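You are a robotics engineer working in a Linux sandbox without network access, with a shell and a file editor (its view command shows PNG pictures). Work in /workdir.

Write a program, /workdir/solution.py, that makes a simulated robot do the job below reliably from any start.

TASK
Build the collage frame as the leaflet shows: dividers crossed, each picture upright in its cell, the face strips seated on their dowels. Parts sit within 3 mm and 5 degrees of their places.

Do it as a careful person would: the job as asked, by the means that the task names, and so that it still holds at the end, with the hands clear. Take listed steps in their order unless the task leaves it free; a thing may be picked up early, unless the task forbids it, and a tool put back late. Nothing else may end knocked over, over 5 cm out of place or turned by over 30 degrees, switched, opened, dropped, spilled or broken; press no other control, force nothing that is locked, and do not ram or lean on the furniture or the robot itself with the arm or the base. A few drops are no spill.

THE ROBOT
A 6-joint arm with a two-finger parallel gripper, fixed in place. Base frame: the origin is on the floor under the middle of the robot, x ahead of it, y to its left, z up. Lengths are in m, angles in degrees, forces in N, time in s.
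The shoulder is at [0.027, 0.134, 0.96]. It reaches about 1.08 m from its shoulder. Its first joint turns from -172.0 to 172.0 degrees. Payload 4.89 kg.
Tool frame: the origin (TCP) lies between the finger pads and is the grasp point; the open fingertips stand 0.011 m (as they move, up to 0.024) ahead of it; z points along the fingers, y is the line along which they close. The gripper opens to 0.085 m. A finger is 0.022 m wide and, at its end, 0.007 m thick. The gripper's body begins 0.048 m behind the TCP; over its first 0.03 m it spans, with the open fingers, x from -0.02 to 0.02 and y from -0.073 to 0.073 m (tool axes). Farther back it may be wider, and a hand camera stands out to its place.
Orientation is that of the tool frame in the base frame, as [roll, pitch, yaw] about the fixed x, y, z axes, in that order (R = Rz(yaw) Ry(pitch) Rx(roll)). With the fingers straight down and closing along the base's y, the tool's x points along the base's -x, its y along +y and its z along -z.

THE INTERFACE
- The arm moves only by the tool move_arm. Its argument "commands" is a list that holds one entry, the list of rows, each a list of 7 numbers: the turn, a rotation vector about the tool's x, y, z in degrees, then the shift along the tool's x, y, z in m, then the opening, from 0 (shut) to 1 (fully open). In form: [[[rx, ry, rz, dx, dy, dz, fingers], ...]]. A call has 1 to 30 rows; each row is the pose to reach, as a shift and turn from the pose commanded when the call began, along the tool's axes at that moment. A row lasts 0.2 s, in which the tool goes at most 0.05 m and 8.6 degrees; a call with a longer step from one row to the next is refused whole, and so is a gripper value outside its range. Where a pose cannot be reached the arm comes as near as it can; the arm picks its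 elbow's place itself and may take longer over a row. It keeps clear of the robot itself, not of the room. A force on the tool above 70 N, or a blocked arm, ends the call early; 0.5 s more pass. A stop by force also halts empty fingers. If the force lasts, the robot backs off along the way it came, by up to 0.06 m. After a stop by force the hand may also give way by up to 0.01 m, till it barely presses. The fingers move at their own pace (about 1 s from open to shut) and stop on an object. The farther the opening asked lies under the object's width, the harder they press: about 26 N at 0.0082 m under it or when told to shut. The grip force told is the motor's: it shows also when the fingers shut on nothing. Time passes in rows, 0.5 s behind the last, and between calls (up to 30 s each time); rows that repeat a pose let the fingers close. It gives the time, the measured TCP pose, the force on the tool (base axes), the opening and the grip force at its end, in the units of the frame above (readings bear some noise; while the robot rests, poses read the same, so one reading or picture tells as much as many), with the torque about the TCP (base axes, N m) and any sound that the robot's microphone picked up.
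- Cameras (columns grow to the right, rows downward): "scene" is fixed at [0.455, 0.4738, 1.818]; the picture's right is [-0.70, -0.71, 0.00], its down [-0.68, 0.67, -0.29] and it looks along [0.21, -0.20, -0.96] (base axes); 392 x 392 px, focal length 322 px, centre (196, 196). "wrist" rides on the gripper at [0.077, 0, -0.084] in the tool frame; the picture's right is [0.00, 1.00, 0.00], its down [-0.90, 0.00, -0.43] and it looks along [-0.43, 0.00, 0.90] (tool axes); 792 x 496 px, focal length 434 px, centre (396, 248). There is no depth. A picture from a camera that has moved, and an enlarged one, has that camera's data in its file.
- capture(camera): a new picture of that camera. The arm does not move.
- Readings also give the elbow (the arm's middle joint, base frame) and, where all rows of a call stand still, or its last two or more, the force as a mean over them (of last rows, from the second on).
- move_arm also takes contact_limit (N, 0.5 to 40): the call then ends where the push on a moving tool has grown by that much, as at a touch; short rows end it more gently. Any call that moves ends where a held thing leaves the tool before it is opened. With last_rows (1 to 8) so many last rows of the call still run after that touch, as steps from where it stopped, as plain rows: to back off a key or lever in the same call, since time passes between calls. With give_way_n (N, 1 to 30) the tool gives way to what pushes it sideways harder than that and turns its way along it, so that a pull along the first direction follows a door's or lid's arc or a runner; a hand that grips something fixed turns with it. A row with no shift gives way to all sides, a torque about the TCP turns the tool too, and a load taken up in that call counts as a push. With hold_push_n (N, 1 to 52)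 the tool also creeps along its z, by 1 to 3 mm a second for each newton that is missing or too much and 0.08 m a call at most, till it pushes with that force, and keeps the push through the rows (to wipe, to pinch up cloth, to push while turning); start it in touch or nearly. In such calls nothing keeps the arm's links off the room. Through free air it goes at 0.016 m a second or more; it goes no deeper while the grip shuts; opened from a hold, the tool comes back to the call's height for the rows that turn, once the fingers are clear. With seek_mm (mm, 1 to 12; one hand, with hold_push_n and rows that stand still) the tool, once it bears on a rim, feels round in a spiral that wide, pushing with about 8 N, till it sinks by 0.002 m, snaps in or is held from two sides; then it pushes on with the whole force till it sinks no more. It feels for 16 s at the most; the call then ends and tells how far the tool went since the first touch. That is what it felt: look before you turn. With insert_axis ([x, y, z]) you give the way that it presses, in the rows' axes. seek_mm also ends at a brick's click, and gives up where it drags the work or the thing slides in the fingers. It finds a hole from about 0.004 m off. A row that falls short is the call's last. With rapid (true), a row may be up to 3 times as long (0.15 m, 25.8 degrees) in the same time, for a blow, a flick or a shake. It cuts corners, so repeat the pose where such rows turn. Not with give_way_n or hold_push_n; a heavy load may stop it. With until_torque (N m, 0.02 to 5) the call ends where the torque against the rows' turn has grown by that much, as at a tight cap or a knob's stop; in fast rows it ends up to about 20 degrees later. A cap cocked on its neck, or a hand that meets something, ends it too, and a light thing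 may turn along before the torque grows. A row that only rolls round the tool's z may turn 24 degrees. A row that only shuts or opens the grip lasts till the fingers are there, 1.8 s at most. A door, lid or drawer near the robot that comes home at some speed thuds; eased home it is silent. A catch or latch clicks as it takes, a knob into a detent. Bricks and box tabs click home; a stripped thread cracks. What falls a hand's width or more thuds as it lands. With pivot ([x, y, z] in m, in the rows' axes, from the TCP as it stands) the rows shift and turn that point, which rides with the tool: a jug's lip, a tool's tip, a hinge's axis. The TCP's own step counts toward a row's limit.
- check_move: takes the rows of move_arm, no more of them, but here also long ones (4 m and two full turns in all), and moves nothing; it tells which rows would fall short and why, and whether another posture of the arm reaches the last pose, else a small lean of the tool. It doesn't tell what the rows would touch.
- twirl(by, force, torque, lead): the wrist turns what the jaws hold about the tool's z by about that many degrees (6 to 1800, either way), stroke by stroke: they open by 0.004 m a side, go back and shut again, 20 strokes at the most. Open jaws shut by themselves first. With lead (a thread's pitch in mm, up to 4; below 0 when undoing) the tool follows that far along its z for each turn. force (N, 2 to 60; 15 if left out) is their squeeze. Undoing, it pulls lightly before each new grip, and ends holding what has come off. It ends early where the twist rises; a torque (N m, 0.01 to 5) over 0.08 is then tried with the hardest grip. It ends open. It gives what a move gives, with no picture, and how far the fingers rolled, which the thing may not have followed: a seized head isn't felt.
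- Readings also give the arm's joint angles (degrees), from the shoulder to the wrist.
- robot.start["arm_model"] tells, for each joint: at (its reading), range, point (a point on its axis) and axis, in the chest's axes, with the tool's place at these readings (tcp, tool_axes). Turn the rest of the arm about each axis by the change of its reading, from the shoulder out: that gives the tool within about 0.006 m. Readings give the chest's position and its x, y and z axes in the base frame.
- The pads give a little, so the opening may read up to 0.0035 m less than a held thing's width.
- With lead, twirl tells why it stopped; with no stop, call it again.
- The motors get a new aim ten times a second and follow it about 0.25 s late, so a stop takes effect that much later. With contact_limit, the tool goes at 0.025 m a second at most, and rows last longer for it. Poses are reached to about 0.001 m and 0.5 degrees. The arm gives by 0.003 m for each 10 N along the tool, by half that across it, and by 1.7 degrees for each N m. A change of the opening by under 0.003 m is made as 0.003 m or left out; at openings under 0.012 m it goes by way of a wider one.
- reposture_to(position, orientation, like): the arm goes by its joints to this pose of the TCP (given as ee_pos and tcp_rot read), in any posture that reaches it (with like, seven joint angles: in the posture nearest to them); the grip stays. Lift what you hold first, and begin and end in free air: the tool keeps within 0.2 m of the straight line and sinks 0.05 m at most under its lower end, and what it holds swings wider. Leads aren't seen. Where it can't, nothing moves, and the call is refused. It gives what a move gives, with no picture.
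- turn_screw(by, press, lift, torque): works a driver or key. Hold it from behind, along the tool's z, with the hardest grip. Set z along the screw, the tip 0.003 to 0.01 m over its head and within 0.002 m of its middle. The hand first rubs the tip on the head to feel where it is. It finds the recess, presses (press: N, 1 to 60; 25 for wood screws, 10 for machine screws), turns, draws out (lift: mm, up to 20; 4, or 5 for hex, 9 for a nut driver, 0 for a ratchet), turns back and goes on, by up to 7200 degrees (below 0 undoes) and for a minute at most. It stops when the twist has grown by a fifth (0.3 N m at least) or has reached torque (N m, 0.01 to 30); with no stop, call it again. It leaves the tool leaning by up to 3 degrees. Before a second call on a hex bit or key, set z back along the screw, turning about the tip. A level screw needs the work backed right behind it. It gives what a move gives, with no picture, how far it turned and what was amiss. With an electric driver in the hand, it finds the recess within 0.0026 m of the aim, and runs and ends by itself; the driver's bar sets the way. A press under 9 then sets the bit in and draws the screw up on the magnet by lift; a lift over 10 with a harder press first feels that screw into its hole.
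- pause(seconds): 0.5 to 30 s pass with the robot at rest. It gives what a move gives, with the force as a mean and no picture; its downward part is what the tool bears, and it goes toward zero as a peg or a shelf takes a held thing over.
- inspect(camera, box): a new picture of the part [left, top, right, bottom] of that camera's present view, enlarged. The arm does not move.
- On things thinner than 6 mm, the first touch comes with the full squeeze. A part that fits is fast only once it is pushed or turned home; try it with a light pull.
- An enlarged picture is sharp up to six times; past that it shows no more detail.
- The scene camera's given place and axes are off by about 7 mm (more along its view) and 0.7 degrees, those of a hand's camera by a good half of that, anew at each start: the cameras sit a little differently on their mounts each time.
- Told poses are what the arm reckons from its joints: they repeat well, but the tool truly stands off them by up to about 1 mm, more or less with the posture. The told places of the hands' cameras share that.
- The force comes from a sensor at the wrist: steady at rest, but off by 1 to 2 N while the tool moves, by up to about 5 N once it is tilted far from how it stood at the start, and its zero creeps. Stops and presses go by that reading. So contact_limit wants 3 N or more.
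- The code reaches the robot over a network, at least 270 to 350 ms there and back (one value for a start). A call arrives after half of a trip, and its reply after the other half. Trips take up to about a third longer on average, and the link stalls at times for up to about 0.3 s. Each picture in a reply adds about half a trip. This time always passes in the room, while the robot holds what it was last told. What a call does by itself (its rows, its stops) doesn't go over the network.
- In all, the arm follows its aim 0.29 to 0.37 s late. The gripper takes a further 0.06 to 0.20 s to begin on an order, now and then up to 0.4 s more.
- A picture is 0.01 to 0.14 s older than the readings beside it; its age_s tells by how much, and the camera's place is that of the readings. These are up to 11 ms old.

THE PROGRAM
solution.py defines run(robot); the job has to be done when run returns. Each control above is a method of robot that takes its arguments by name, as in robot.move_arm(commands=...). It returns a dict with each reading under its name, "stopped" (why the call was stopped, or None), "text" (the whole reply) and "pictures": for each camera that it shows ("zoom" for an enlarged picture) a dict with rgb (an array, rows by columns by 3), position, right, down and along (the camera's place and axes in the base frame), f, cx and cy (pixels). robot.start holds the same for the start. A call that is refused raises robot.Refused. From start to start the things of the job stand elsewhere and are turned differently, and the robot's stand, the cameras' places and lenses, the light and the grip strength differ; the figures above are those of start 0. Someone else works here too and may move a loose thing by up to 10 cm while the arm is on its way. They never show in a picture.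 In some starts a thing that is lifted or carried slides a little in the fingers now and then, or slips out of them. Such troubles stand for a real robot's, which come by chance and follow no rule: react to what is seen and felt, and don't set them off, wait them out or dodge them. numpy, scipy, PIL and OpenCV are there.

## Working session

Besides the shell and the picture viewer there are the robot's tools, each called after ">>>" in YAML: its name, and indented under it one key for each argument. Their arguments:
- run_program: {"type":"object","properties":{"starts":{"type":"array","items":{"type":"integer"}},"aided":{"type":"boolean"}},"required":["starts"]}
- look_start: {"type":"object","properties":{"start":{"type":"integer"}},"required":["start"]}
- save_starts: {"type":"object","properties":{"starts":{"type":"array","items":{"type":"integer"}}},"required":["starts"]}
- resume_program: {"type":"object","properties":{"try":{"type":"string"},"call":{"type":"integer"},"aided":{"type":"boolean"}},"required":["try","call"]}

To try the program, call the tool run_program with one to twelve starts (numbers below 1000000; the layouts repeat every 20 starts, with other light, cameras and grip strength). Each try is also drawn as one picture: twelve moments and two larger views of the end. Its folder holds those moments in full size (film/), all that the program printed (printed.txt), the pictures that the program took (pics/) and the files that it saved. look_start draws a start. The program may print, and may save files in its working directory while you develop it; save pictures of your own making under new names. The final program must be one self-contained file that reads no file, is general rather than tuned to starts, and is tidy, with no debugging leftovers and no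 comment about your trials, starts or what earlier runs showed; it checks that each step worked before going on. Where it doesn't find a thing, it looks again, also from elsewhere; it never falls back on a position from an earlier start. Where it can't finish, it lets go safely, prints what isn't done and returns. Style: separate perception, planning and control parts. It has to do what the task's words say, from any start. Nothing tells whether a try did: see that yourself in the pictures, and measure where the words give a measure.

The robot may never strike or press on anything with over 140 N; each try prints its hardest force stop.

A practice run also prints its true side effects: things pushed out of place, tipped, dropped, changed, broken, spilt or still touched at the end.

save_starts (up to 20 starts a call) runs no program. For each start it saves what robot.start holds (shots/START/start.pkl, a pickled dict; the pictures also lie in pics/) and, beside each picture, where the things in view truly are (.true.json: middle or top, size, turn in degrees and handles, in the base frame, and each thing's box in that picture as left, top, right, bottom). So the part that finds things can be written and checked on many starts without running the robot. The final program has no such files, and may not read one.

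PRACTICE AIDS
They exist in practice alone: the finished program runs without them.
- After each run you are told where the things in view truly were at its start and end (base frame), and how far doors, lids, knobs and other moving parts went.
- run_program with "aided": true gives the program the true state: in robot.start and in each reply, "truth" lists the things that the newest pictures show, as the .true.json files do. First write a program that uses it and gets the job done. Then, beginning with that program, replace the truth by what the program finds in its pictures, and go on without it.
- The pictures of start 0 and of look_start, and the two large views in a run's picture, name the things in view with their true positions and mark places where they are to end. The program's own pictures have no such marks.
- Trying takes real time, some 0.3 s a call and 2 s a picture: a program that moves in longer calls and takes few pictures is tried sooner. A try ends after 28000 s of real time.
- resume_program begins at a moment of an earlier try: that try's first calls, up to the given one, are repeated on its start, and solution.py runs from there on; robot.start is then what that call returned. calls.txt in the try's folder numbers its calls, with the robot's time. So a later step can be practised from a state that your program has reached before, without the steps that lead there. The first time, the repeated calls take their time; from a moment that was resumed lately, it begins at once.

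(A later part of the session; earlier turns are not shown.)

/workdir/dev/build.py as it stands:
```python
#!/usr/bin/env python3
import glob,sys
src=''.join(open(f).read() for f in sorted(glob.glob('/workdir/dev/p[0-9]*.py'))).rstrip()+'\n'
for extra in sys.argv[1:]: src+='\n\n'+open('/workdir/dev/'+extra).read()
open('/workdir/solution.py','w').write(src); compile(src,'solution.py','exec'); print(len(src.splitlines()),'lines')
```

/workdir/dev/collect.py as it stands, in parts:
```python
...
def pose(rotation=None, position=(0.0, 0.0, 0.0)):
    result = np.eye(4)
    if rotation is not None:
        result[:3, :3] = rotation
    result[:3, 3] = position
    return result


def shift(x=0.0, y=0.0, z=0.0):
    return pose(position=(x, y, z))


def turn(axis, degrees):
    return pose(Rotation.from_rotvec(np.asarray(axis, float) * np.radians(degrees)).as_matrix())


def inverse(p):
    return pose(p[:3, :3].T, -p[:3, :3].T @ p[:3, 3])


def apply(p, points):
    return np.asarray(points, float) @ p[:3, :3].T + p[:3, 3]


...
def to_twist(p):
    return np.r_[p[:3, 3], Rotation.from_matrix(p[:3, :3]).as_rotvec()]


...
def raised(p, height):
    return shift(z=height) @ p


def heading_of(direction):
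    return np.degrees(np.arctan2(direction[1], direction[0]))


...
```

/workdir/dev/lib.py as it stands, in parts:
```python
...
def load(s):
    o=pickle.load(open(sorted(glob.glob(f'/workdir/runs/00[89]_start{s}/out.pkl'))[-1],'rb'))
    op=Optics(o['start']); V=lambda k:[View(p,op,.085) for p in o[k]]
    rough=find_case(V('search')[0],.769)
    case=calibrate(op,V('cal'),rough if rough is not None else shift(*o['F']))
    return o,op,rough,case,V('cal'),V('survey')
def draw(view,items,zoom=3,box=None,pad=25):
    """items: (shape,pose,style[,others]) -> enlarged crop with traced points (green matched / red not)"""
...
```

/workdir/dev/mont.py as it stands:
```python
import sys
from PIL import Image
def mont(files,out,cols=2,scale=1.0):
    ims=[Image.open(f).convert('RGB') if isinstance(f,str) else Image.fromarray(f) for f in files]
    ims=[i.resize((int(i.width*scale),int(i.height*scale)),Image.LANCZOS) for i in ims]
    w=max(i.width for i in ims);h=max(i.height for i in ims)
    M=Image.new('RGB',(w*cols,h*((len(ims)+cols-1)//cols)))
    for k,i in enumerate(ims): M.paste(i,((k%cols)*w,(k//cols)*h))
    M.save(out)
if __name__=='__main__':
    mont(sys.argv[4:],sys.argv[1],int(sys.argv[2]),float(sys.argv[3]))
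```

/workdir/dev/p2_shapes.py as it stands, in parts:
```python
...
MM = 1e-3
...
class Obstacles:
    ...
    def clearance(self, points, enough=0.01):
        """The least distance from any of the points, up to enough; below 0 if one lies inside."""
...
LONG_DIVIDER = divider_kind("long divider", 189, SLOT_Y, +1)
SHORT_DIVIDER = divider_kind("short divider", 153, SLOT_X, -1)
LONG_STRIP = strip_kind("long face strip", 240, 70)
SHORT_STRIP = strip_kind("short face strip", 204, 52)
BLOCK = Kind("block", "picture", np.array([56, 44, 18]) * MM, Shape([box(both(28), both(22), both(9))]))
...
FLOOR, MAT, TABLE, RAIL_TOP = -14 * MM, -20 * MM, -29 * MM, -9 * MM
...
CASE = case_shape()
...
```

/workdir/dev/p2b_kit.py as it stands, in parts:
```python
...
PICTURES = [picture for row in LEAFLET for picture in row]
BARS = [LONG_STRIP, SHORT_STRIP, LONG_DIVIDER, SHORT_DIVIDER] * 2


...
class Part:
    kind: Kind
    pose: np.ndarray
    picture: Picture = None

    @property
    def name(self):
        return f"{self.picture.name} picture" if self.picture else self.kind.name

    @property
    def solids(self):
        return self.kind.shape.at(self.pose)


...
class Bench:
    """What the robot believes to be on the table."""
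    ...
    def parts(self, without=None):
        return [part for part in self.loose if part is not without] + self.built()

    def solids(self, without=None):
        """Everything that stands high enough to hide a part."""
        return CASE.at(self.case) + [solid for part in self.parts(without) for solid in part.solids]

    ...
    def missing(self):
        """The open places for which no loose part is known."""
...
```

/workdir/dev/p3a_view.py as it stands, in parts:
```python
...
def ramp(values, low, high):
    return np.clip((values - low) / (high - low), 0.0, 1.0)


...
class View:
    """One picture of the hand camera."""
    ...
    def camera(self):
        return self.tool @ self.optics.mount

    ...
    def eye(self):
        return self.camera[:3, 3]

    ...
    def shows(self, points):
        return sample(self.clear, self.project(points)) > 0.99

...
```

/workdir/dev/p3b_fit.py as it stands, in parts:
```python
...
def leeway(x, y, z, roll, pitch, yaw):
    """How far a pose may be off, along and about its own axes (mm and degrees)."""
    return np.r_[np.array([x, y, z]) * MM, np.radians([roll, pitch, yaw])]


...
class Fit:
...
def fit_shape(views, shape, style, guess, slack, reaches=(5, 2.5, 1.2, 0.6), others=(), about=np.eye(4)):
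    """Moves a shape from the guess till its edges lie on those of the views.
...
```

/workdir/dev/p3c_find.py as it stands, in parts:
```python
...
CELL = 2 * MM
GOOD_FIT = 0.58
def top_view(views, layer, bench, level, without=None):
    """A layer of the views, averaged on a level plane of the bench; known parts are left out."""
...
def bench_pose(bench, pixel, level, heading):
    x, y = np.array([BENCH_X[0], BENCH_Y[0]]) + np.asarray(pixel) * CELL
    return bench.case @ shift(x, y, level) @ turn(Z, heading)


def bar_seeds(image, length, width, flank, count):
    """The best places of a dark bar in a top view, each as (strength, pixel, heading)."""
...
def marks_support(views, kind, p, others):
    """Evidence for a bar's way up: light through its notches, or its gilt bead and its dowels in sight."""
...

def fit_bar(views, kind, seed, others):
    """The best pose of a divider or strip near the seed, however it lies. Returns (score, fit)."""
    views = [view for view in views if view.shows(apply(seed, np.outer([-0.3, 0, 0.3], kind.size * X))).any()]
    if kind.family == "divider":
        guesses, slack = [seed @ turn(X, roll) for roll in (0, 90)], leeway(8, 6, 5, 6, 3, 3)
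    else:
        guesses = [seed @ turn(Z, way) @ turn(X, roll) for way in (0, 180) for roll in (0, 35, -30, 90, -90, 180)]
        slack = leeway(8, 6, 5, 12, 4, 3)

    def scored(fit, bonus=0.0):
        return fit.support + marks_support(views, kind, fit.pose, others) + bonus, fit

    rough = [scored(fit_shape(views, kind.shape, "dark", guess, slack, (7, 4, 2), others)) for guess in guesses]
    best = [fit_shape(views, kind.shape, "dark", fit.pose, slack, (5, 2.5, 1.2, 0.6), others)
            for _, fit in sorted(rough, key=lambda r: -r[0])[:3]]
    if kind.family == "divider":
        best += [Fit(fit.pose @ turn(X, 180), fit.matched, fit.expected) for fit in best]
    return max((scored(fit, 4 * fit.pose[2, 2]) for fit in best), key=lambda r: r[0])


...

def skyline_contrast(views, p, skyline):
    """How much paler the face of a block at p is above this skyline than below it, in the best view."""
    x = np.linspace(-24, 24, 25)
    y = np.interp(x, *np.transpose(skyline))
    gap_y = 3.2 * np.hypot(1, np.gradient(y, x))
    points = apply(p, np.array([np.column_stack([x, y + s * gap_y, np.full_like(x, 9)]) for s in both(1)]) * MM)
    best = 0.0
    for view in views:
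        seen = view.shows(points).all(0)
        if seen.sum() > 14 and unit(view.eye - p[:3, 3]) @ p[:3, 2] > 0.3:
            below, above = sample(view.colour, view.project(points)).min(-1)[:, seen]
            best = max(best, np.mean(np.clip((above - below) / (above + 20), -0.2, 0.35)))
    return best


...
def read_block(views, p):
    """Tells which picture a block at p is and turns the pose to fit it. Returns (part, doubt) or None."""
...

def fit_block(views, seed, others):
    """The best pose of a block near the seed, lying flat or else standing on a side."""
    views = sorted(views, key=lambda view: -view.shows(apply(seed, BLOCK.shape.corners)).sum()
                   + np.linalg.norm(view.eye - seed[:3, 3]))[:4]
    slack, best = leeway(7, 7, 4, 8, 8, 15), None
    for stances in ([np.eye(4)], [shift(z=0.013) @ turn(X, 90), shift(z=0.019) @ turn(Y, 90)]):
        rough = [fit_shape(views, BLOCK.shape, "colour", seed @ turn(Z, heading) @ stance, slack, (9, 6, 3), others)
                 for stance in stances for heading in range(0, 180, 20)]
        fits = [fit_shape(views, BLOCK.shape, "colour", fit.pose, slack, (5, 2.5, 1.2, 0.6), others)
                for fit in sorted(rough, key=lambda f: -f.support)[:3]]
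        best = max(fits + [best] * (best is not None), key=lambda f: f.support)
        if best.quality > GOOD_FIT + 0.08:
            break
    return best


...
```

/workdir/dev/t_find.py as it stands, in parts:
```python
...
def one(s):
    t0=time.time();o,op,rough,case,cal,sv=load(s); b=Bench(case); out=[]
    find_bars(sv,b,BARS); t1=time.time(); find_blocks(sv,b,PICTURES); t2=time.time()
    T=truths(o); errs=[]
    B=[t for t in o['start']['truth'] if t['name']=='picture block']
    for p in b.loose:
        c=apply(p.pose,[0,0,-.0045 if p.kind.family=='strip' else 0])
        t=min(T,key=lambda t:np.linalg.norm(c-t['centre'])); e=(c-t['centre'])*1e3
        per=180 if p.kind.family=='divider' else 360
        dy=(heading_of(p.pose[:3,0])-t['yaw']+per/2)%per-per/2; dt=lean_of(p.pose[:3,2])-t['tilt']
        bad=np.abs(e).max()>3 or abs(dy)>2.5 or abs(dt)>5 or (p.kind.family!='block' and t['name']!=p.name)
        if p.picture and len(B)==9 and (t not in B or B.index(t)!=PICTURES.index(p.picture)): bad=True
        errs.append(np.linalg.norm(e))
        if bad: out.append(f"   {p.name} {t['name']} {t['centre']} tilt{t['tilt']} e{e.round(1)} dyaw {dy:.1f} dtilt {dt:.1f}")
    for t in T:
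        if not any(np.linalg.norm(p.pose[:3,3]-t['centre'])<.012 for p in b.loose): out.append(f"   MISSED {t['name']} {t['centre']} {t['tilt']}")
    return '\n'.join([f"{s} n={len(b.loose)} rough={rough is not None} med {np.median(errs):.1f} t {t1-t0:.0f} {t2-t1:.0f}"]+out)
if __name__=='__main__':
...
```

```bash
cd /workdir
cd dev; sed -i 's#runs/00\[89\]_start#runs/0[01][0189]_start#' lib.py
python3 - <<'E'
s=open('p3c_find.py').read()
a=s.index('def fit_bar('); b=s.index('def skyline_contrast')
s=s[:a]+'''def facing(views, kind, p, most):
    """Those views that show the most of a part at p, the nearer ones first."""
    points = apply(p, kind.shape.outline[::5])
    shares = [view.shows(points).mean() / np.sqrt(np.linalg.norm(view.eye - p[:3, 3])) for view in views]
    return [views[k] for k in np.argsort(shares)[::-1][:most] if shares[k] > 0.25]


def settled(part, supports):
    """1 if the part touches what it lies on, less if it floats or is sunk in."""
    rest = supports.clearance(apply(part.pose, part.kind.shape.outline))
    return ramp(abs(rest), 6 * MM, 2 * MM)


def fit_bar(views, kind, seed, others, supports):
    """The best pose of a divider or strip near the seed, however it lies. Returns (merit, pose)."""
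    views = facing(views, kind, seed, 6)
    if kind.family == "divider":
        guesses, slack = [seed @ turn(X, roll) for roll in (0, 90)], leeway(8, 6, 5, 8, 3, 3)
    else:
        guesses = [seed @ turn(Z, way) @ turn(X, roll) for way in (0, 180) for roll in (0, 35, -30, 90, -90, 180)]
        slack = leeway(8, 6, 5, 12, 4, 3)

    def merit(fit):
        marks = marks_support(views, kind, fit.pose, others) / max(len(fit.hits), 100)
        return fit.quality * min(fit.matched / 60, 1.0) + 0.5 * np.clip(marks, -0.3, 0.3) + 0.005 * fit.pose[2, 2]

    rough = [fit_shape(views[:4], kind.shape, "dark", guess, slack, (7, 4, 2), others) for guess in guesses]
    best = [fit_shape(views, kind.shape, "dark", fit.pose, slack, (5, 2.5, 1.2, 0.6), others)
            for fit in sorted(rough, key=merit)[-3:]]
    if kind.family == "divider":
        best += [Fit(fit.pose @ turn(X, 180), fit.hits, fit.ends) for fit in best]
    return max(((merit(fit) * (0.5 + 0.5 * settled(Part(kind, fit.pose), supports)), fit.pose) for fit in best),
               key=lambda r: r[0])


def overlap(a, b):
    """Whether two parts are taken to fill the same space."""
    line = np.outer(np.linspace(-0.45, 0.45, 19), a.kind.size * X)
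    local = np.abs(apply(inverse(b.pose) @ a.pose, line))
    return np.mean(np.all(local < b.kind.size / 2 + [0, 2.5 * MM, 2.5 * MM], 1)) > 0.3


def find_bars(views, bench):
    """Adds those of the missing dividers and strips that the views show to the bench's loose parts."""
    searches = {"strip": ((0, -16), 0.016, 0.028, 0.025), "divider": ((-13, -25, 2), 0.004, 0.016, 0.0)}
    for family, (levels, width, flank, mitre) in searches.items():
        for _ in range(2):
            wanted = [place.kind for place in bench.missing() if place.kind.family == family]
            others, supports, fits = bench.solids(), bench.supports(), []
            for level in levels if wanted else ():
                image = top_view(views, "darkness", bench, level * MM)
                for kind in dict.fromkeys(wanted):
                    for _, pixel, heading in bar_seeds(image, kind.size[0] - mitre, width, flank, len(wanted) + 2):
                        seed = bench_pose(bench, pixel, level * MM, heading)
                        if not any(k is kind and m > 0.85 and overlap(Part(kind, seed), Part(kind, p)) for m, p, k in fits):
                            fits.append((*fit_bar(views, kind, seed, others, supports), kind))
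            taken = bench.parts()
            for merit, p, kind in sorted(fits, key=lambda f: -f[0]):
                part = Part(kind, p, merit=merit)
                if merit > GOOD_FIT and not any(overlap(part, other) for other in taken):
                    taken.append(part)
                    if kind in wanted:
                        wanted.remove(kind)
                        bench.loose.append(part)


'''+s[b:]
a=s.index('def fit_block(')
s=s[:a]+'''def fit_block(views, seed, others, supports):
    """The best pose of a block near the seed, lying flat or else standing on a side. Returns (merit, pose)."""
    views = facing(views, BLOCK, seed, 6)
    slack, found = leeway(7, 7, 4, 8, 8, 15), []
    for stances in ([np.eye(4)], [shift(z=0.013) @ turn(X, 90), shift(z=0.019) @ turn(Y, 90)]):
        rough = [fit_shape(views[:3], BLOCK.shape, "colour", seed @ turn(Z, heading) @ stance, slack, (9, 6, 3), others)
                 for stance in stances for heading in range(0, 180, 20)]
        for fit in sorted(rough, key=lambda f: f.quality)[-3:]:
            fit = fit_shape(views, BLOCK.shape, "colour", fit.pose, slack, (5, 2.5, 1.2, 0.6), others)
            found.append((fit.quality * min(fit.matched / 60, 1.0) * (0.5 + 0.5 * settled(Part(BLOCK, fit.pose), supports)),
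                          fit.pose))
        if max(merit for merit, _ in found) > GOOD_FIT + 0.1:
            break
    return max(found, key=lambda f: f[0])


def find_blocks(views, bench):
    """Adds those of the missing picture blocks that the views show to the bench's loose parts."""
    wanted = [place.picture for place in bench.missing() if place.picture]
    if not wanted:
        return
    others, supports, readings = bench.solids(), bench.supports(), []
    image = cv2.GaussianBlur(top_view(views, "vivid", bench, MAT + 12 * MM), (0, 0), 0.013 / CELL)
    for _ in range(len(wanted) + 8):
        _, strength, _, pixel = cv2.minMaxLoc(image)
        if strength < 0.15:
            break
        cv2.circle(image, pixel, int(0.04 / CELL), 0.0, -1)
        seed = bench_pose(bench, pixel, MAT + 9 * MM, 0)
        raised_ground = supports.clearance(apply(seed, BLOCK.shape.outline)) < -4 * MM
        merit, p = max((fit_block(views, raised(seed, rise * MM), others, supports) for rise in (0, 10, 21)[:1 + 2 * raised_ground]),
                       key=lambda f: f[0])
        reading = read_block(views, p) if merit > GOOD_FIT - 0.08 else None
        if reading:
            reading[0].merit = merit
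            readings.append((reading[1] - 4 * merit, reading[0]))
    for doubt, part in sorted(readings, key=lambda r: r[0]):
        if doubt < -1.5 and part.picture in wanted and not any(overlap(part, other) for other in bench.parts()):
            wanted.remove(part.picture)
            bench.loose.append(part)


'''
open('p3c_find.py','w').write(s)
s=open('p2b_kit.py').read()
s=s.replace('''    picture: Picture = None

    @property
    def name(self):
        return f"{self.picture''','''    picture: Picture = None
    merit: float = 1.0      # how well it fitted the pictures when it was found

    @property
    def name(self):
        return f"{self.picture''')
s=s.replace("BARS = [LONG_STRIP, SHORT_STRIP, LONG_DIVIDER, SHORT_DIVIDER] * 2\n","")
open('p2b_kit.py','w').write(s)
s=open('t_find.py').read()
s=s.replace("find_bars(sv,b,BARS); t1=time.time(); find_blocks(sv,b,PICTURES)","find_bars(sv+cal,b); t1=time.time(); find_blocks(sv+cal,b)")
s=s.replace("""f"   {p.name} {t['name']}""","""f"   {p.name} m{p.merit:.2f} {t['name']}""")
s=s.replace("""med {np.median(errs):.1f}""","""med {np.median(errs):.1f} minmerit {[round(float(min([p.merit for p in b.loose if p.kind.family==f]+[9])),2) for f in ('strip','divider','block')]}""")
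s=s.replace("        errs.append(np.linalg.norm(e))\n","        errs.append(np.linalg.norm(e))\n        if p.kind is SHORT_STRIP and abs(e[1]-68)<3 and abs(dy)<1 and abs(dt)<3: bad=False\n")
open('t_find.py','w').write(s)
E
cd ..; time OMP_NUM_THREADS=1 python3 dev/t_find.py 0 1 2 3 5 7 10 11 12 13 15 16 18 19
```

```text
0 n=14 rough=True med 1.4 minmerit [0.66, 0.73, 0.62] t 21 12
   short face strip m0.74 long face strip [0.715, 0.61, 0.764] tilt0 e[ -0.7 -66.5   0.6] dyaw 0.1 dtilt 1.7
   short face strip m0.66 long face strip [0.715, 0.61, 0.764] tilt0 e[17.5  1.8 -0.2] dyaw 0.2 dtilt 0.6
   MISSED picture block [0.859, -0.155, 0.755] 13
   MISSED long face strip [0.715, 0.406, 0.764] 0
   MISSED short face strip [0.715, 0.474, 0.764] 0
   MISSED long face strip [0.715, 0.61, 0.764] 0
1 n=13 rough=True med 1.3 minmerit [0.83, 0.68, 0.62] t 24 10
   MISSED picture block [0.812, -0.087, 0.758] 0
   MISSED long face strip [0.815, 0.406, 0.764] 0
   MISSED short face strip [0.815, 0.474, 0.764] 0
   MISSED long face strip [0.812, 0.625, 0.764] 0
2 n=14 rough=True med 1.8 minmerit [0.72, 0.71, 0.63] t 21 11
   short face strip m0.76 long face strip [0.715, 0.46, 0.764] tilt0 e[ -0.1 -66.7   0.1] dyaw 0.1 dtilt 3.2
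   MISSED picture block [0.744, -0.179, 0.758] 0
   MISSED picture block [0.523, -0.289, 0.758] 0
   MISSED long face strip [0.715, 0.256, 0.764] 0
3 n=8 rough=True med 2.0 minmerit [0.62, 0.61, 0.54] t 31 10
   short face strip m0.74 short face strip [0.615, 0.324, 0.764] tilt0 e[-0.6 67.6 -1.5] dyaw 0.4 dtilt 5.3
   MISSED long divider [0.435, 0.068, 0.756] 0
   MISSED short divider [0.465, 0.348, 0.756] 0
   MISSED short divider [0.434, 0.453, 0.756] 0
   MISSED picture block [0.468, -0.07, 0.758] 0
   MISSED picture block [0.553, -0.105, 0.758] 0
   MISSED picture block [0.406, -0.279, 0.756] 15
   MISSED picture block [0.58, -0.217, 0.758] 0
   MISSED long face strip [0.615, 0.256, 0.764] 0
   MISSED long face strip [0.669, 0.522, 0.755] 90
5 n=7 rough=True med 1.7 minmerit [9.0, 0.58, 0.51] t 29 9
   MISSED long divider [0.625, 0.218, 0.756] 0
   MISSED short divider [0.615, 0.498, 0.756] 0
   MISSED short divider [0.58, 0.498, 0.756] 0
   MISSED picture block [0.719, -0.192, 0.758] 0
   MISSED picture block [0.908, -0.051, 0.756] 11
   MISSED picture block [0.785, 0.012, 0.758] 0
   MISSED long face strip [0.765, 0.406, 0.764] 0
   MISSED short face strip [0.765, 0.474, 0.764] 0
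   MISSED long face strip [0.744, 0.678, 0.755] 90
7 n=10 rough=True med 2.2 minmerit [0.69, 0.61, 0.52] t 35 9
   short face strip m0.69 short face strip [0.765, 0.374, 0.764] tilt0 e[-0.3 69.4 -0. ] dyaw -0.3 dtilt 4.2
   MISSED long divider [0.585, 0.118, 0.756] 0
   MISSED short divider [0.615, 0.398, 0.756] 0
   MISSED short divider [0.58, 0.398, 0.756] 0
   MISSED picture block [0.809, -0.058, 0.758] 0
   MISSED long face strip [0.765, 0.306, 0.764] 0
   MISSED short face strip [0.765, 0.374, 0.764] 0
   MISSED long face strip [0.771, 0.54, 0.764] 0
10 n=13 rough=True med 0.8 minmerit [0.82, 0.76, 0.64] t 26 10
   MISSED picture block [0.474, 0.017, 0.758] 0
   MISSED long face strip [0.665, 0.356, 0.764] 0
   MISSED short face strip [0.665, 0.424, 0.764] 0
   MISSED long face strip [0.62, 0.602, 0.759] 38
11 n=6 rough=True med 1.5 minmerit [0.64, 0.7, 0.57] t 28 11
   MISSED short divider [0.565, 0.498, 0.756] 0
   MISSED short divider [0.53, 0.498, 0.756] 0
   MISSED picture block [0.86, -0.106, 0.755] 12
   MISSED picture block [0.535, -0.227, 0.755] 12
   MISSED picture block [0.656, -0.224, 0.755] 16
   MISSED picture block [0.601, -0.08, 0.758] 0
   MISSED picture block [0.685, 0.019, 0.758] 0
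   MISSED picture block [0.506, 0.061, 0.756] 15
   MISSED picture block [0.518, -0.016, 0.758] 0
   MISSED long face strip [0.715, 0.406, 0.764] 0
   MISSED short face strip [0.715, 0.474, 0.764] 0
12 n=13 rough=True med 1.5 minmerit [0.83, 0.65, 0.71] t 28 13
   short face strip m0.85 long face strip [0.665, 0.56, 0.764] tilt0 e[ -1.2 -67.    0.8] dyaw -0.0 dtilt 0.8
   short divider m0.65 short divider [0.687, 0.61, 0.742] tilt90 e[-1.4  0.7  0.5] dyaw 0.1 dtilt -5.6
   MISSED picture block [0.802, -0.104, 0.756] 15
   MISSED picture block [0.63, -0.022, 0.758] 0
   MISSED long face strip [0.665, 0.356, 0.764] 0
   MISSED short face strip [0.665, 0.424, 0.764] 0
13 n=12 rough=True med 1.4 minmerit [0.7, 0.59, 0.61] t 33 11
   MISSED short divider [0.58, 0.448, 0.756] 0
   MISSED picture block [0.658, -0.106, 0.758] 0
   MISSED long face strip [0.765, 0.356, 0.764] 0
   MISSED short face strip [0.765, 0.424, 0.764] 0
15 n=11 rough=True med 1.6 minmerit [0.82, 0.61, 0.61] t 34 12
   MISSED short divider [0.58, 0.548, 0.756] 0
   MISSED picture block [0.904, -0.109, 0.756] 19
   MISSED picture block [0.573, 0.095, 0.758] 0
   MISSED long face strip [0.765, 0.456, 0.764] 0
   MISSED short face strip [0.765, 0.524, 0.764] 0
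   MISSED long face strip [0.82, 0.702, 0.756] 28
16 n=12 rough=True med 1.9 minmerit [0.77, 0.59, 0.54] t 31 11
   short divider m0.59 short divider [0.5, 0.435, 0.748] tilt102 e[ 0.8 -2.  -0.1] dyaw -0.1 dtilt -20.5
   MISSED long divider [0.494, 0.256, 0.746] 102
   MISSED picture block [0.508, -0.034, 0.756] 14
   MISSED picture block [0.735, 0.052, 0.758] 0
   MISSED long face strip [0.715, 0.406, 0.764] 0
   MISSED short face strip [0.715, 0.474, 0.764] 0
18 n=14 rough=True med 1.4 minmerit [0.83, 0.73, 0.53] t 26 11
   green picture m0.53 picture block [0.611, -0.063, 0.758] tilt0 e[ 1.4  0.6 -0. ] dyaw 3.3 dtilt 4.6
   MISSED picture block [0.531, -0.07, 0.758] 0
   MISSED long face strip [0.715, 0.406, 0.764] 0
   MISSED short face strip [0.715, 0.474, 0.764] 0
19 n=8 rough=True med 2.1 minmerit [0.6, 0.65, 0.52] t 29 11
   MISSED long divider [0.485, 0.118, 0.756] 0
   MISSED short divider [0.515, 0.398, 0.756] 0
   MISSED short divider [0.48, 0.398, 0.756] 0
   MISSED picture block [0.777, -0.321, 0.756] 13
   MISSED picture block [0.719, -0.052, 0.758] 0
   MISSED picture block [0.469, -0.248, 0.758] 0
   MISSED picture block [0.645, -0.248, 0.758] 0
   MISSED picture block [0.744, -0.145, 0.758] 0
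   MISSED long face strip [0.665, 0.306, 0.764] 0
real	4m46.548s
user	9m0.737s
sys	0m2.332s
```

```bash
cd /workdir; cat > /tmp/a.py <<'E'
exec(open('/workdir/dev/lib.py').read())
o,op,rough,case,cal,sv=load(5)
b=Bench(case); others=b.solids(); ims=[]
for kind,seed in ((LONG_STRIP,case@shift(0,188*MM,0)),(LONG_DIVIDER,case@shift(-.14,0,-.013)@turn(Z,90))):
    vs=facing(sv+cal,kind,seed,6)
    f=fit_shape(vs,kind.shape,'dark',seed,leeway(8,6,5,12,4,3),others=others); print(f.quality,f.hits.mean(),to_twist(inverse(seed)@f.pose), settled(Part(kind,f.pose),b.supports()), marks_support(vs,kind,f.pose,others),len(f.hits))
    for v in vs:
        g=fit_shape([v],kind.shape,'dark',f.pose,leeway(2,2,.1,.1,.1,.1),(2.5,1.2,.6),others=others); print('   ',round(g.quality,2),round(g.hits.mean(),2),(to_twist(inverse(f.pose)@g.pose)[:3]*1e3).round(2))
        im=draw(v,[(kind.shape,f.pose,'dark',others)],2,pad=10)
        ims.append(np.ascontiguousarray(np.rot90(im)) if im.shape[0]>im.shape[1] else im)
mont(ims,'v/a.png',2,1)
E
python3 /tmp/a.py
```

```text
0.5871306749176606 0.6419958970513947 [ 0.0011  0.001  -0.0015  0.004   0.0048  0.0025] 1.0 222.17783 1044
    0.65 0.66 [0.64 0.3  0.  ]
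    0.74 0.75 [-0.05  0.47  0.  ]
    0.91 0.93 [ 0.93 -0.92  0.  ]
    0.59 0.67 [0.17 0.03 0.  ]
    0.68 0.74 [-0.24 -0.19 -0.  ]
    0.6 0.67 [-0.39 -0.16 -0.  ]
0.5344968759454759 0.6538538311240745 [ 0.      0.0005 -0.0011  0.0163 -0.0006  0.0006] 1.0 14.9879055 1116
    0.82 0.84 [0.78 0.71 0.  ]
    0.9 0.92 [ 0.44 -1.59 -0.  ]
    0.84 0.93 [ 0.18 -0.11  0.  ]
    0.84 0.94 [-0.15  0.07  0.  ]
    0.89 0.95 [0.   0.04 0.  ]
    0.83 0.93 [ 0.2  -0.07  0.  ]
```

View /workdir/v/a.png

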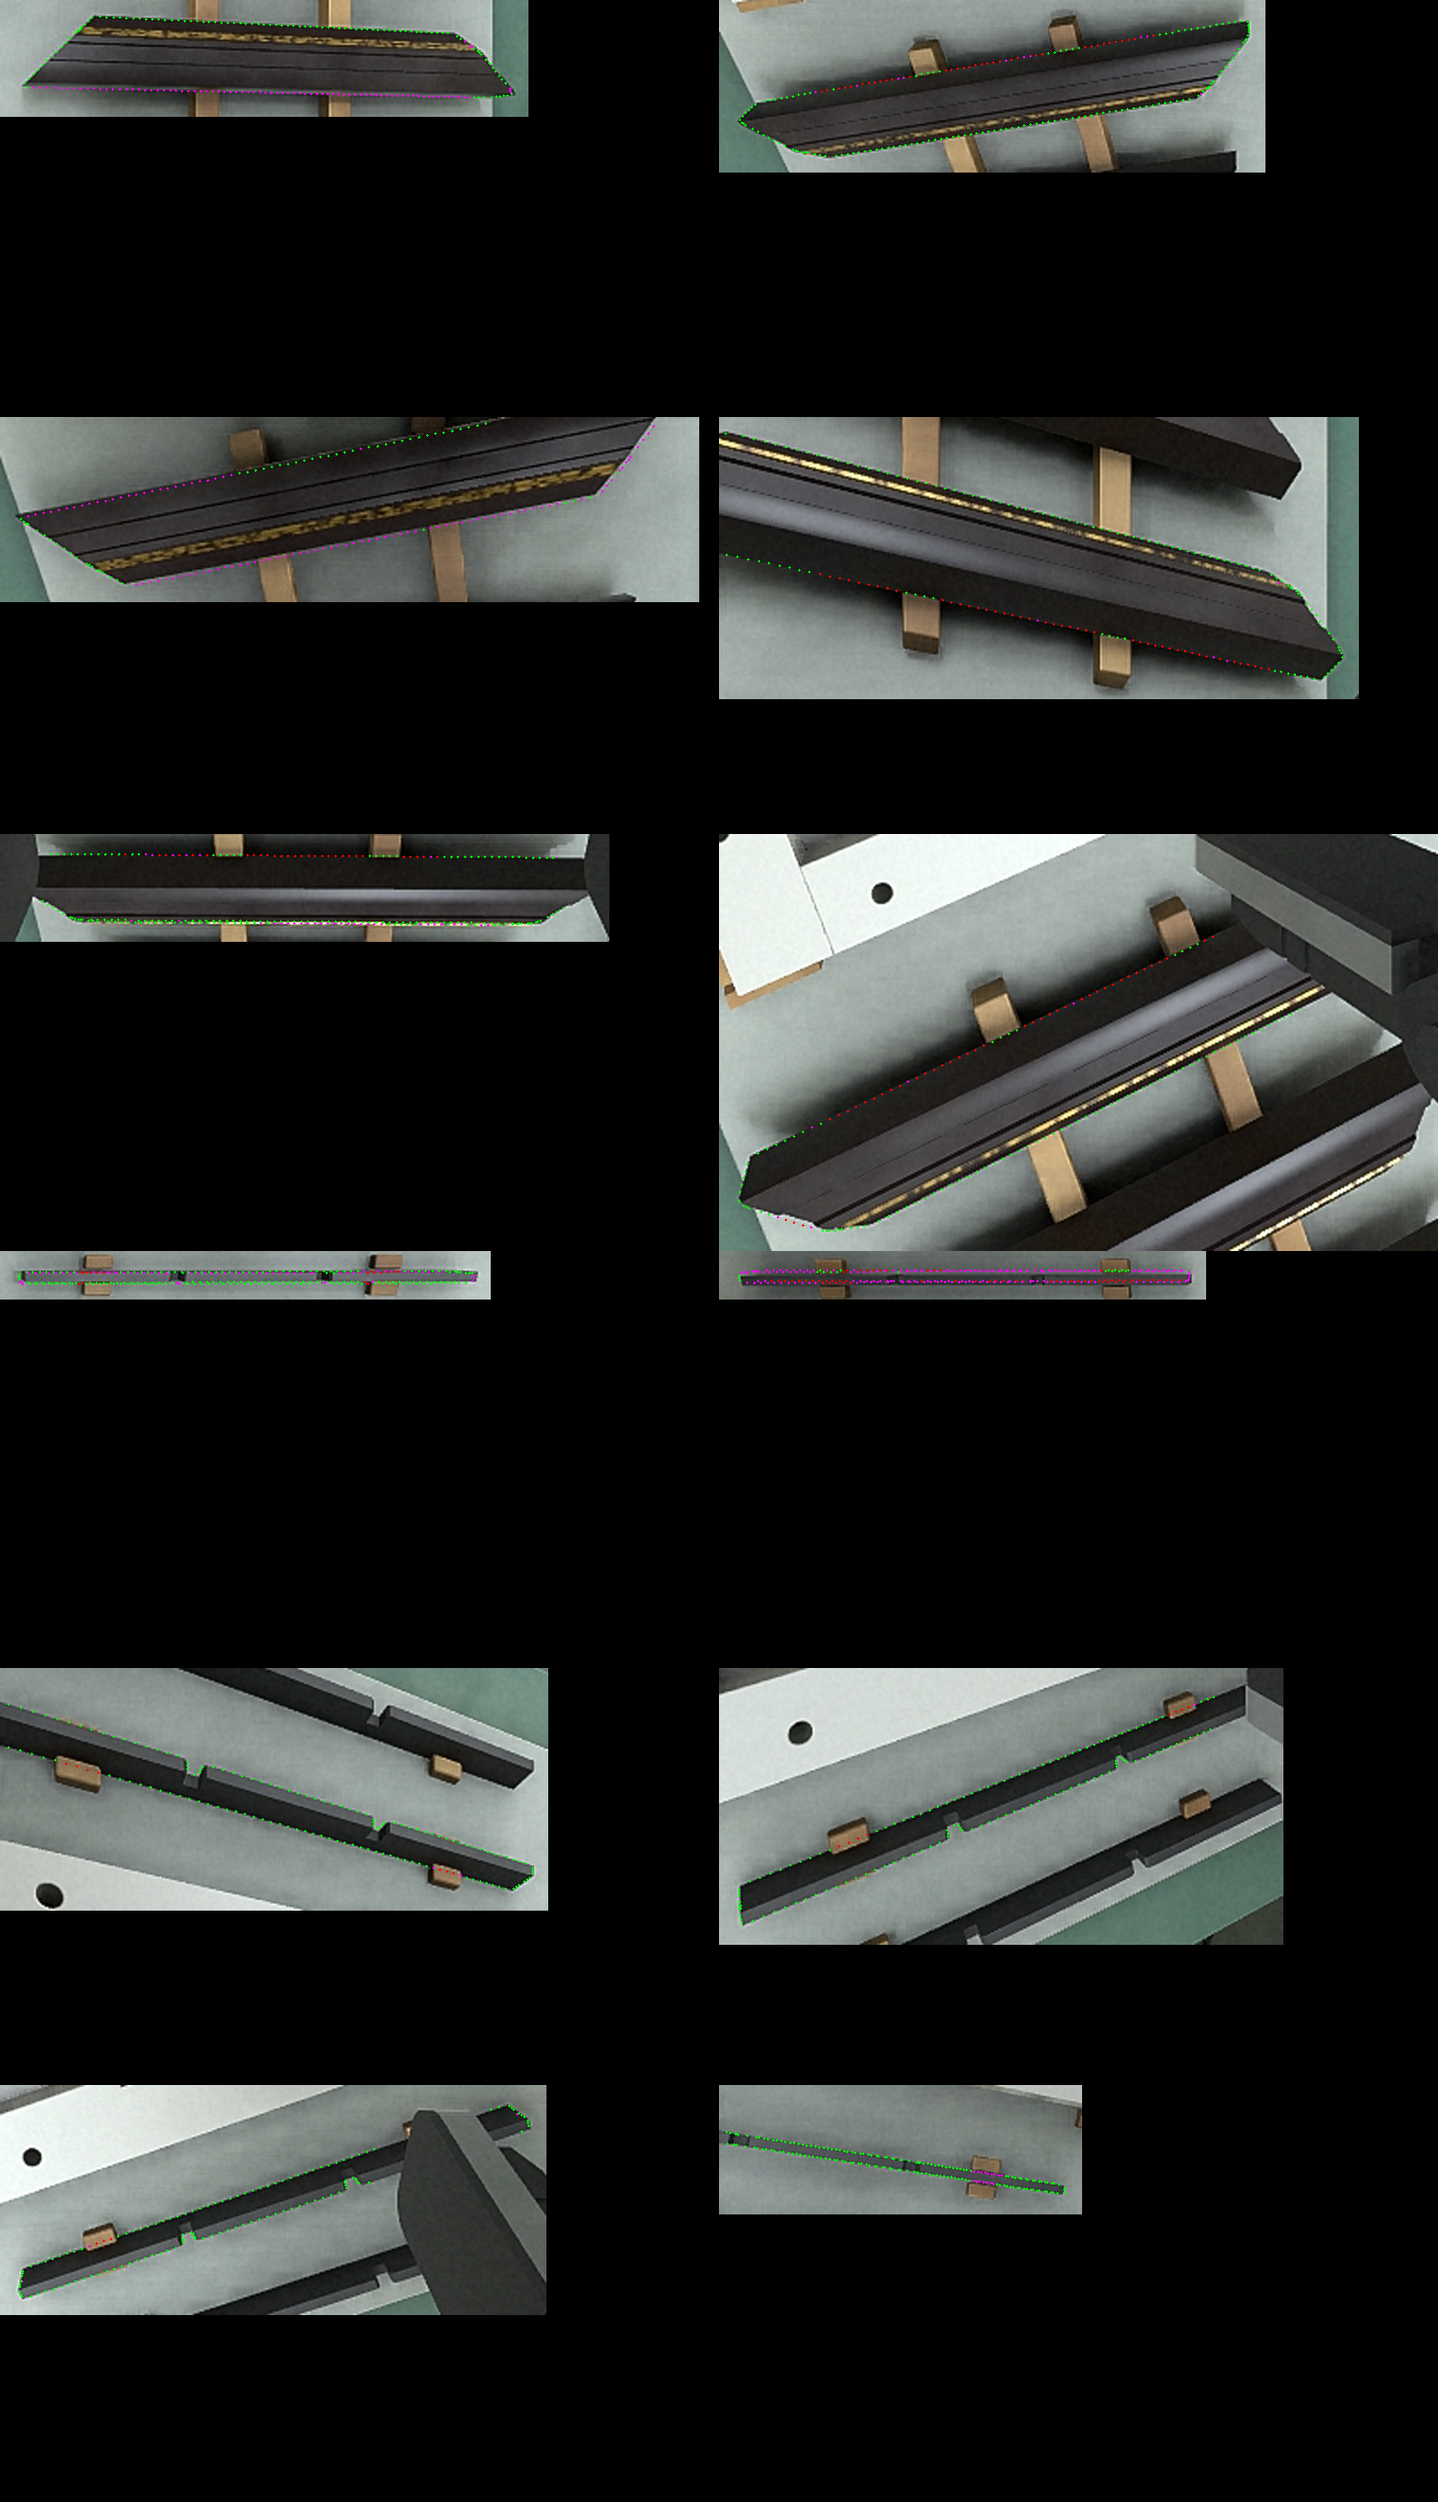

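```bash
cd /workdir; cat > /tmp/a.py <<'E'
exec(open('/workdir/dev/lib.py').read())
for s in (5,11,3,10):
    o,op,rough,case,cal,sv=load(s); print(s,to_twist(op.error)[:3]*1e3,np.degrees(to_twist(op.error)[3:]))
    for k,v in enumerate(cal+sv+[View(o['search'][0],op,.085)]):
        if v.shows(apply(case,CASE.points)).mean()<.4: continue
        f=fit_shape([v],CASE,'light',case,leeway(3,3,3,.1,.1,1),(4,2,1,.5))
        d=f.pose[:3,3]-case[:3,3]
        print('  ',k,round(f.quality,2),'world',(d*1e3).round(1),'cam',(d@v.camera[:3,:3]*1e3).round(1),'yaw',np.degrees(to_twist(inverse(case)@f.pose)[5]).round(2),'head',round(heading_of(-v.tool[:3,0])))
E
python3 /tmp/a.py
```

```text
5 [-3.1116 -0.9511  0.6891] [ 0.177   0.0235 -0.4168]
   0 1.0 world [-0.1 -0.  -0.1] cam [-0.  -0.1  0.1] yaw -0.02 head 0
   1 1.0 world [ 0.  -0.  -0.1] cam [-0.  -0.1  0.1] yaw 0.0 head 90
   2 1.0 world [-0.1  0.  -0.2] cam [-0.   0.   0.2] yaw -0.04 head 160
   3 0.99 world [0.1 0.1 0. ] cam [0.1 0.1 0. ] yaw 0.01 head 0
   4 1.0 world [0.  0.  0.1] cam [ 0.   0.  -0.1] yaw 0.0 head -100
   6 1.0 world [-1.6  0.6 -0.1] cam [ 0.6 -1.5 -0.3] yaw -0.0 head 0
   7 0.98 world [ 0.8  1.2 -0.1] cam [1.2 0.8 0.3] yaw -0.03 head 0
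   10 0.86 world [ 1.9 -0.3  0.6] cam [-0.3  1.9  0.3] yaw -0.0 head 0
   11 0.9 world [-1.4 -0.8 -0.4] cam [-0.8 -1.5 -0.1] yaw -0.0 head 0
   15 0.99 world [-0.6  0.9  0.1] cam [-0.5 -0.9 -0.4] yaw -0.02 head -80
   16 0.98 world [ 0.4  0.9 -0.2] cam [-0.2  0.8  0.5] yaw -0.01 head 80
   20 1.0 world [-0.6  0.2  0.4] cam [ 0.2 -0.4 -0.6] yaw 0.02 head 0
11 [ 3.7699  1.7469 -9.7216] [ 0.5063 -0.0175 -0.2037]
   0 0.99 world [ 0.1 -0.  -0.1] cam [-0.   0.1  0.1] yaw -0.02 head 0
   1 1.0 world [ 0.  0. -0.] cam [-0. -0.  0.] yaw -0.02 head 90
   2 1.0 world [ 0.1 -0.1 -0.3] cam [ 0.  -0.2  0.3] yaw -0.02 head 160
   3 0.99 world [-0.1  0.   0. ] cam [ 0.  -0.1 -0.1] yaw 0.03 head 0
   4 1.0 world [-0.2 -0.1 -0.1] cam [-0.2  0.1  0.1] yaw 0.03 head -100
   6 0.97 world [-1.   0.3  0.7] cam [ 0.3 -0.8 -0.9] yaw -0.05 head 0
   7 0.99 world [ 1.   1.3 -0.1] cam [1.3 0.9 0.4] yaw -0.04 head 0
   10 0.9 world [1.7 0.3 0.7] cam [0.3 1.8 0. ] yaw -0.01 head 0
   11 0.9 world [-1.2 -1.   0.4] cam [-1.  -1.  -0.8] yaw 0.02 head 0
   15 1.0 world [-0.6  0.7  0.4] cam [-0.5 -0.5 -0.7] yaw -0.04 head -80
   16 0.98 world [0.5 1.  0.3] cam [-0.4  1.1  0.1] yaw 0.0 head 80
   20 0.99 world [ 0.  -0.1  0.9] cam [-0.   0.4 -0.9] yaw -0.01 head 0
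3 [-2.6948 -0.465  -0.1518] [-0.0412 -0.0463 -0.1694]
   0 1.0 world [ 0.  -0.  -0.2] cam [-0.  -0.1  0.2] yaw 0.0 head 0
   1 1.0 world [ 0.  -0.  -0.1] cam [-0.  -0.1  0.1] yaw 0.01 head 90
   2 1.0 world [-0.  -0.  -0.1] cam [0.  0.  0.1] yaw -0.01 head 160
   3 0.99 world [0.  0.1 0. ] cam [0.1 0.  0. ] yaw -0.0 head 0
   4 1.0 world [0.  0.  0.1] cam [ 0.   0.  -0.1] yaw -0.01 head -100
   6 1.0 world [-1.3  0.7  0.3] cam [ 0.7 -1.2 -0.6] yaw -0.02 head 0
   7 1.0 world [ 0.9  1.  -0. ] cam [1.  0.8 0.3] yaw -0.0 head 0
   10 0.91 world [ 1.5  0.1 -0.1] cam [0.1 1.3 0.6] yaw -0.02 head 0
   11 0.91 world [-1.4 -1.  -0. ] cam [-0.9 -1.4 -0.5] yaw 0.05 head 0
   15 1.0 world [-0.7  0.8 -0.1] cam [-0.5 -0.9 -0.3] yaw -0.0 head -80
   16 1.0 world [0.7 1.  0.3] cam [-0.5  1.1  0.2] yaw -0.02 head 80
   20 1.0 world [1.7 0.4 0.4] cam [0.4 1.7 0.3] yaw 0.03 head 0
10 [ 0.8253 -1.5555 -8.743 ] [-0.0632 -0.1262  0.066 ]
   0 1.0 world [-0.1 -0.  -0.2] cam [-0.  -0.2  0.1] yaw -0.02 head 0
   1 1.0 world [ 0.1 -0.1  0.2] cam [-0.1  0.  -0.2] yaw -0.01 head 90
   2 1.0 world [-0.1 -0.  -0.1] cam [0.  0.1 0.1] yaw 0.01 head 160
   3 0.99 world [ 0.1 -0.1 -0. ] cam [-0.1  0.   0.1] yaw 0.01 head 0
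   4 1.0 world [ 0.1  0.  -0.1] cam [ 0.1 -0.1  0. ] yaw -0.01 head -100
   6 0.99 world [ 0.3 -0.8  0.4] cam [-0.8  0.4 -0.3] yaw 0.02 head 0
   7 0.99 world [-0.7  0.1 -0.2] cam [ 0.1 -0.8 -0. ] yaw -0.0 head 0
   10 0.9 world [-0.9  0.5 -0.2] cam [ 0.5 -0.9 -0.1] yaw -0.02 head 0
   11 0.91 world [ 0.4 -0.2  0.2] cam [-0.2  0.5 -0.1] yaw -0.01 head 0
   15 1.0 world [-0.  -0.4  0.3] cam [-0.1  0.5 -0.1] yaw -0.01 head -80
   16 1.0 world [-0.4 -0.1 -0.1] cam [ 0.3 -0.2  0.1] yaw -0.01 head 80
   20 0.99 world [-0.2  0.5  0.3] cam [ 0.5 -0.1 -0.4] yaw 0.02 head 0
```

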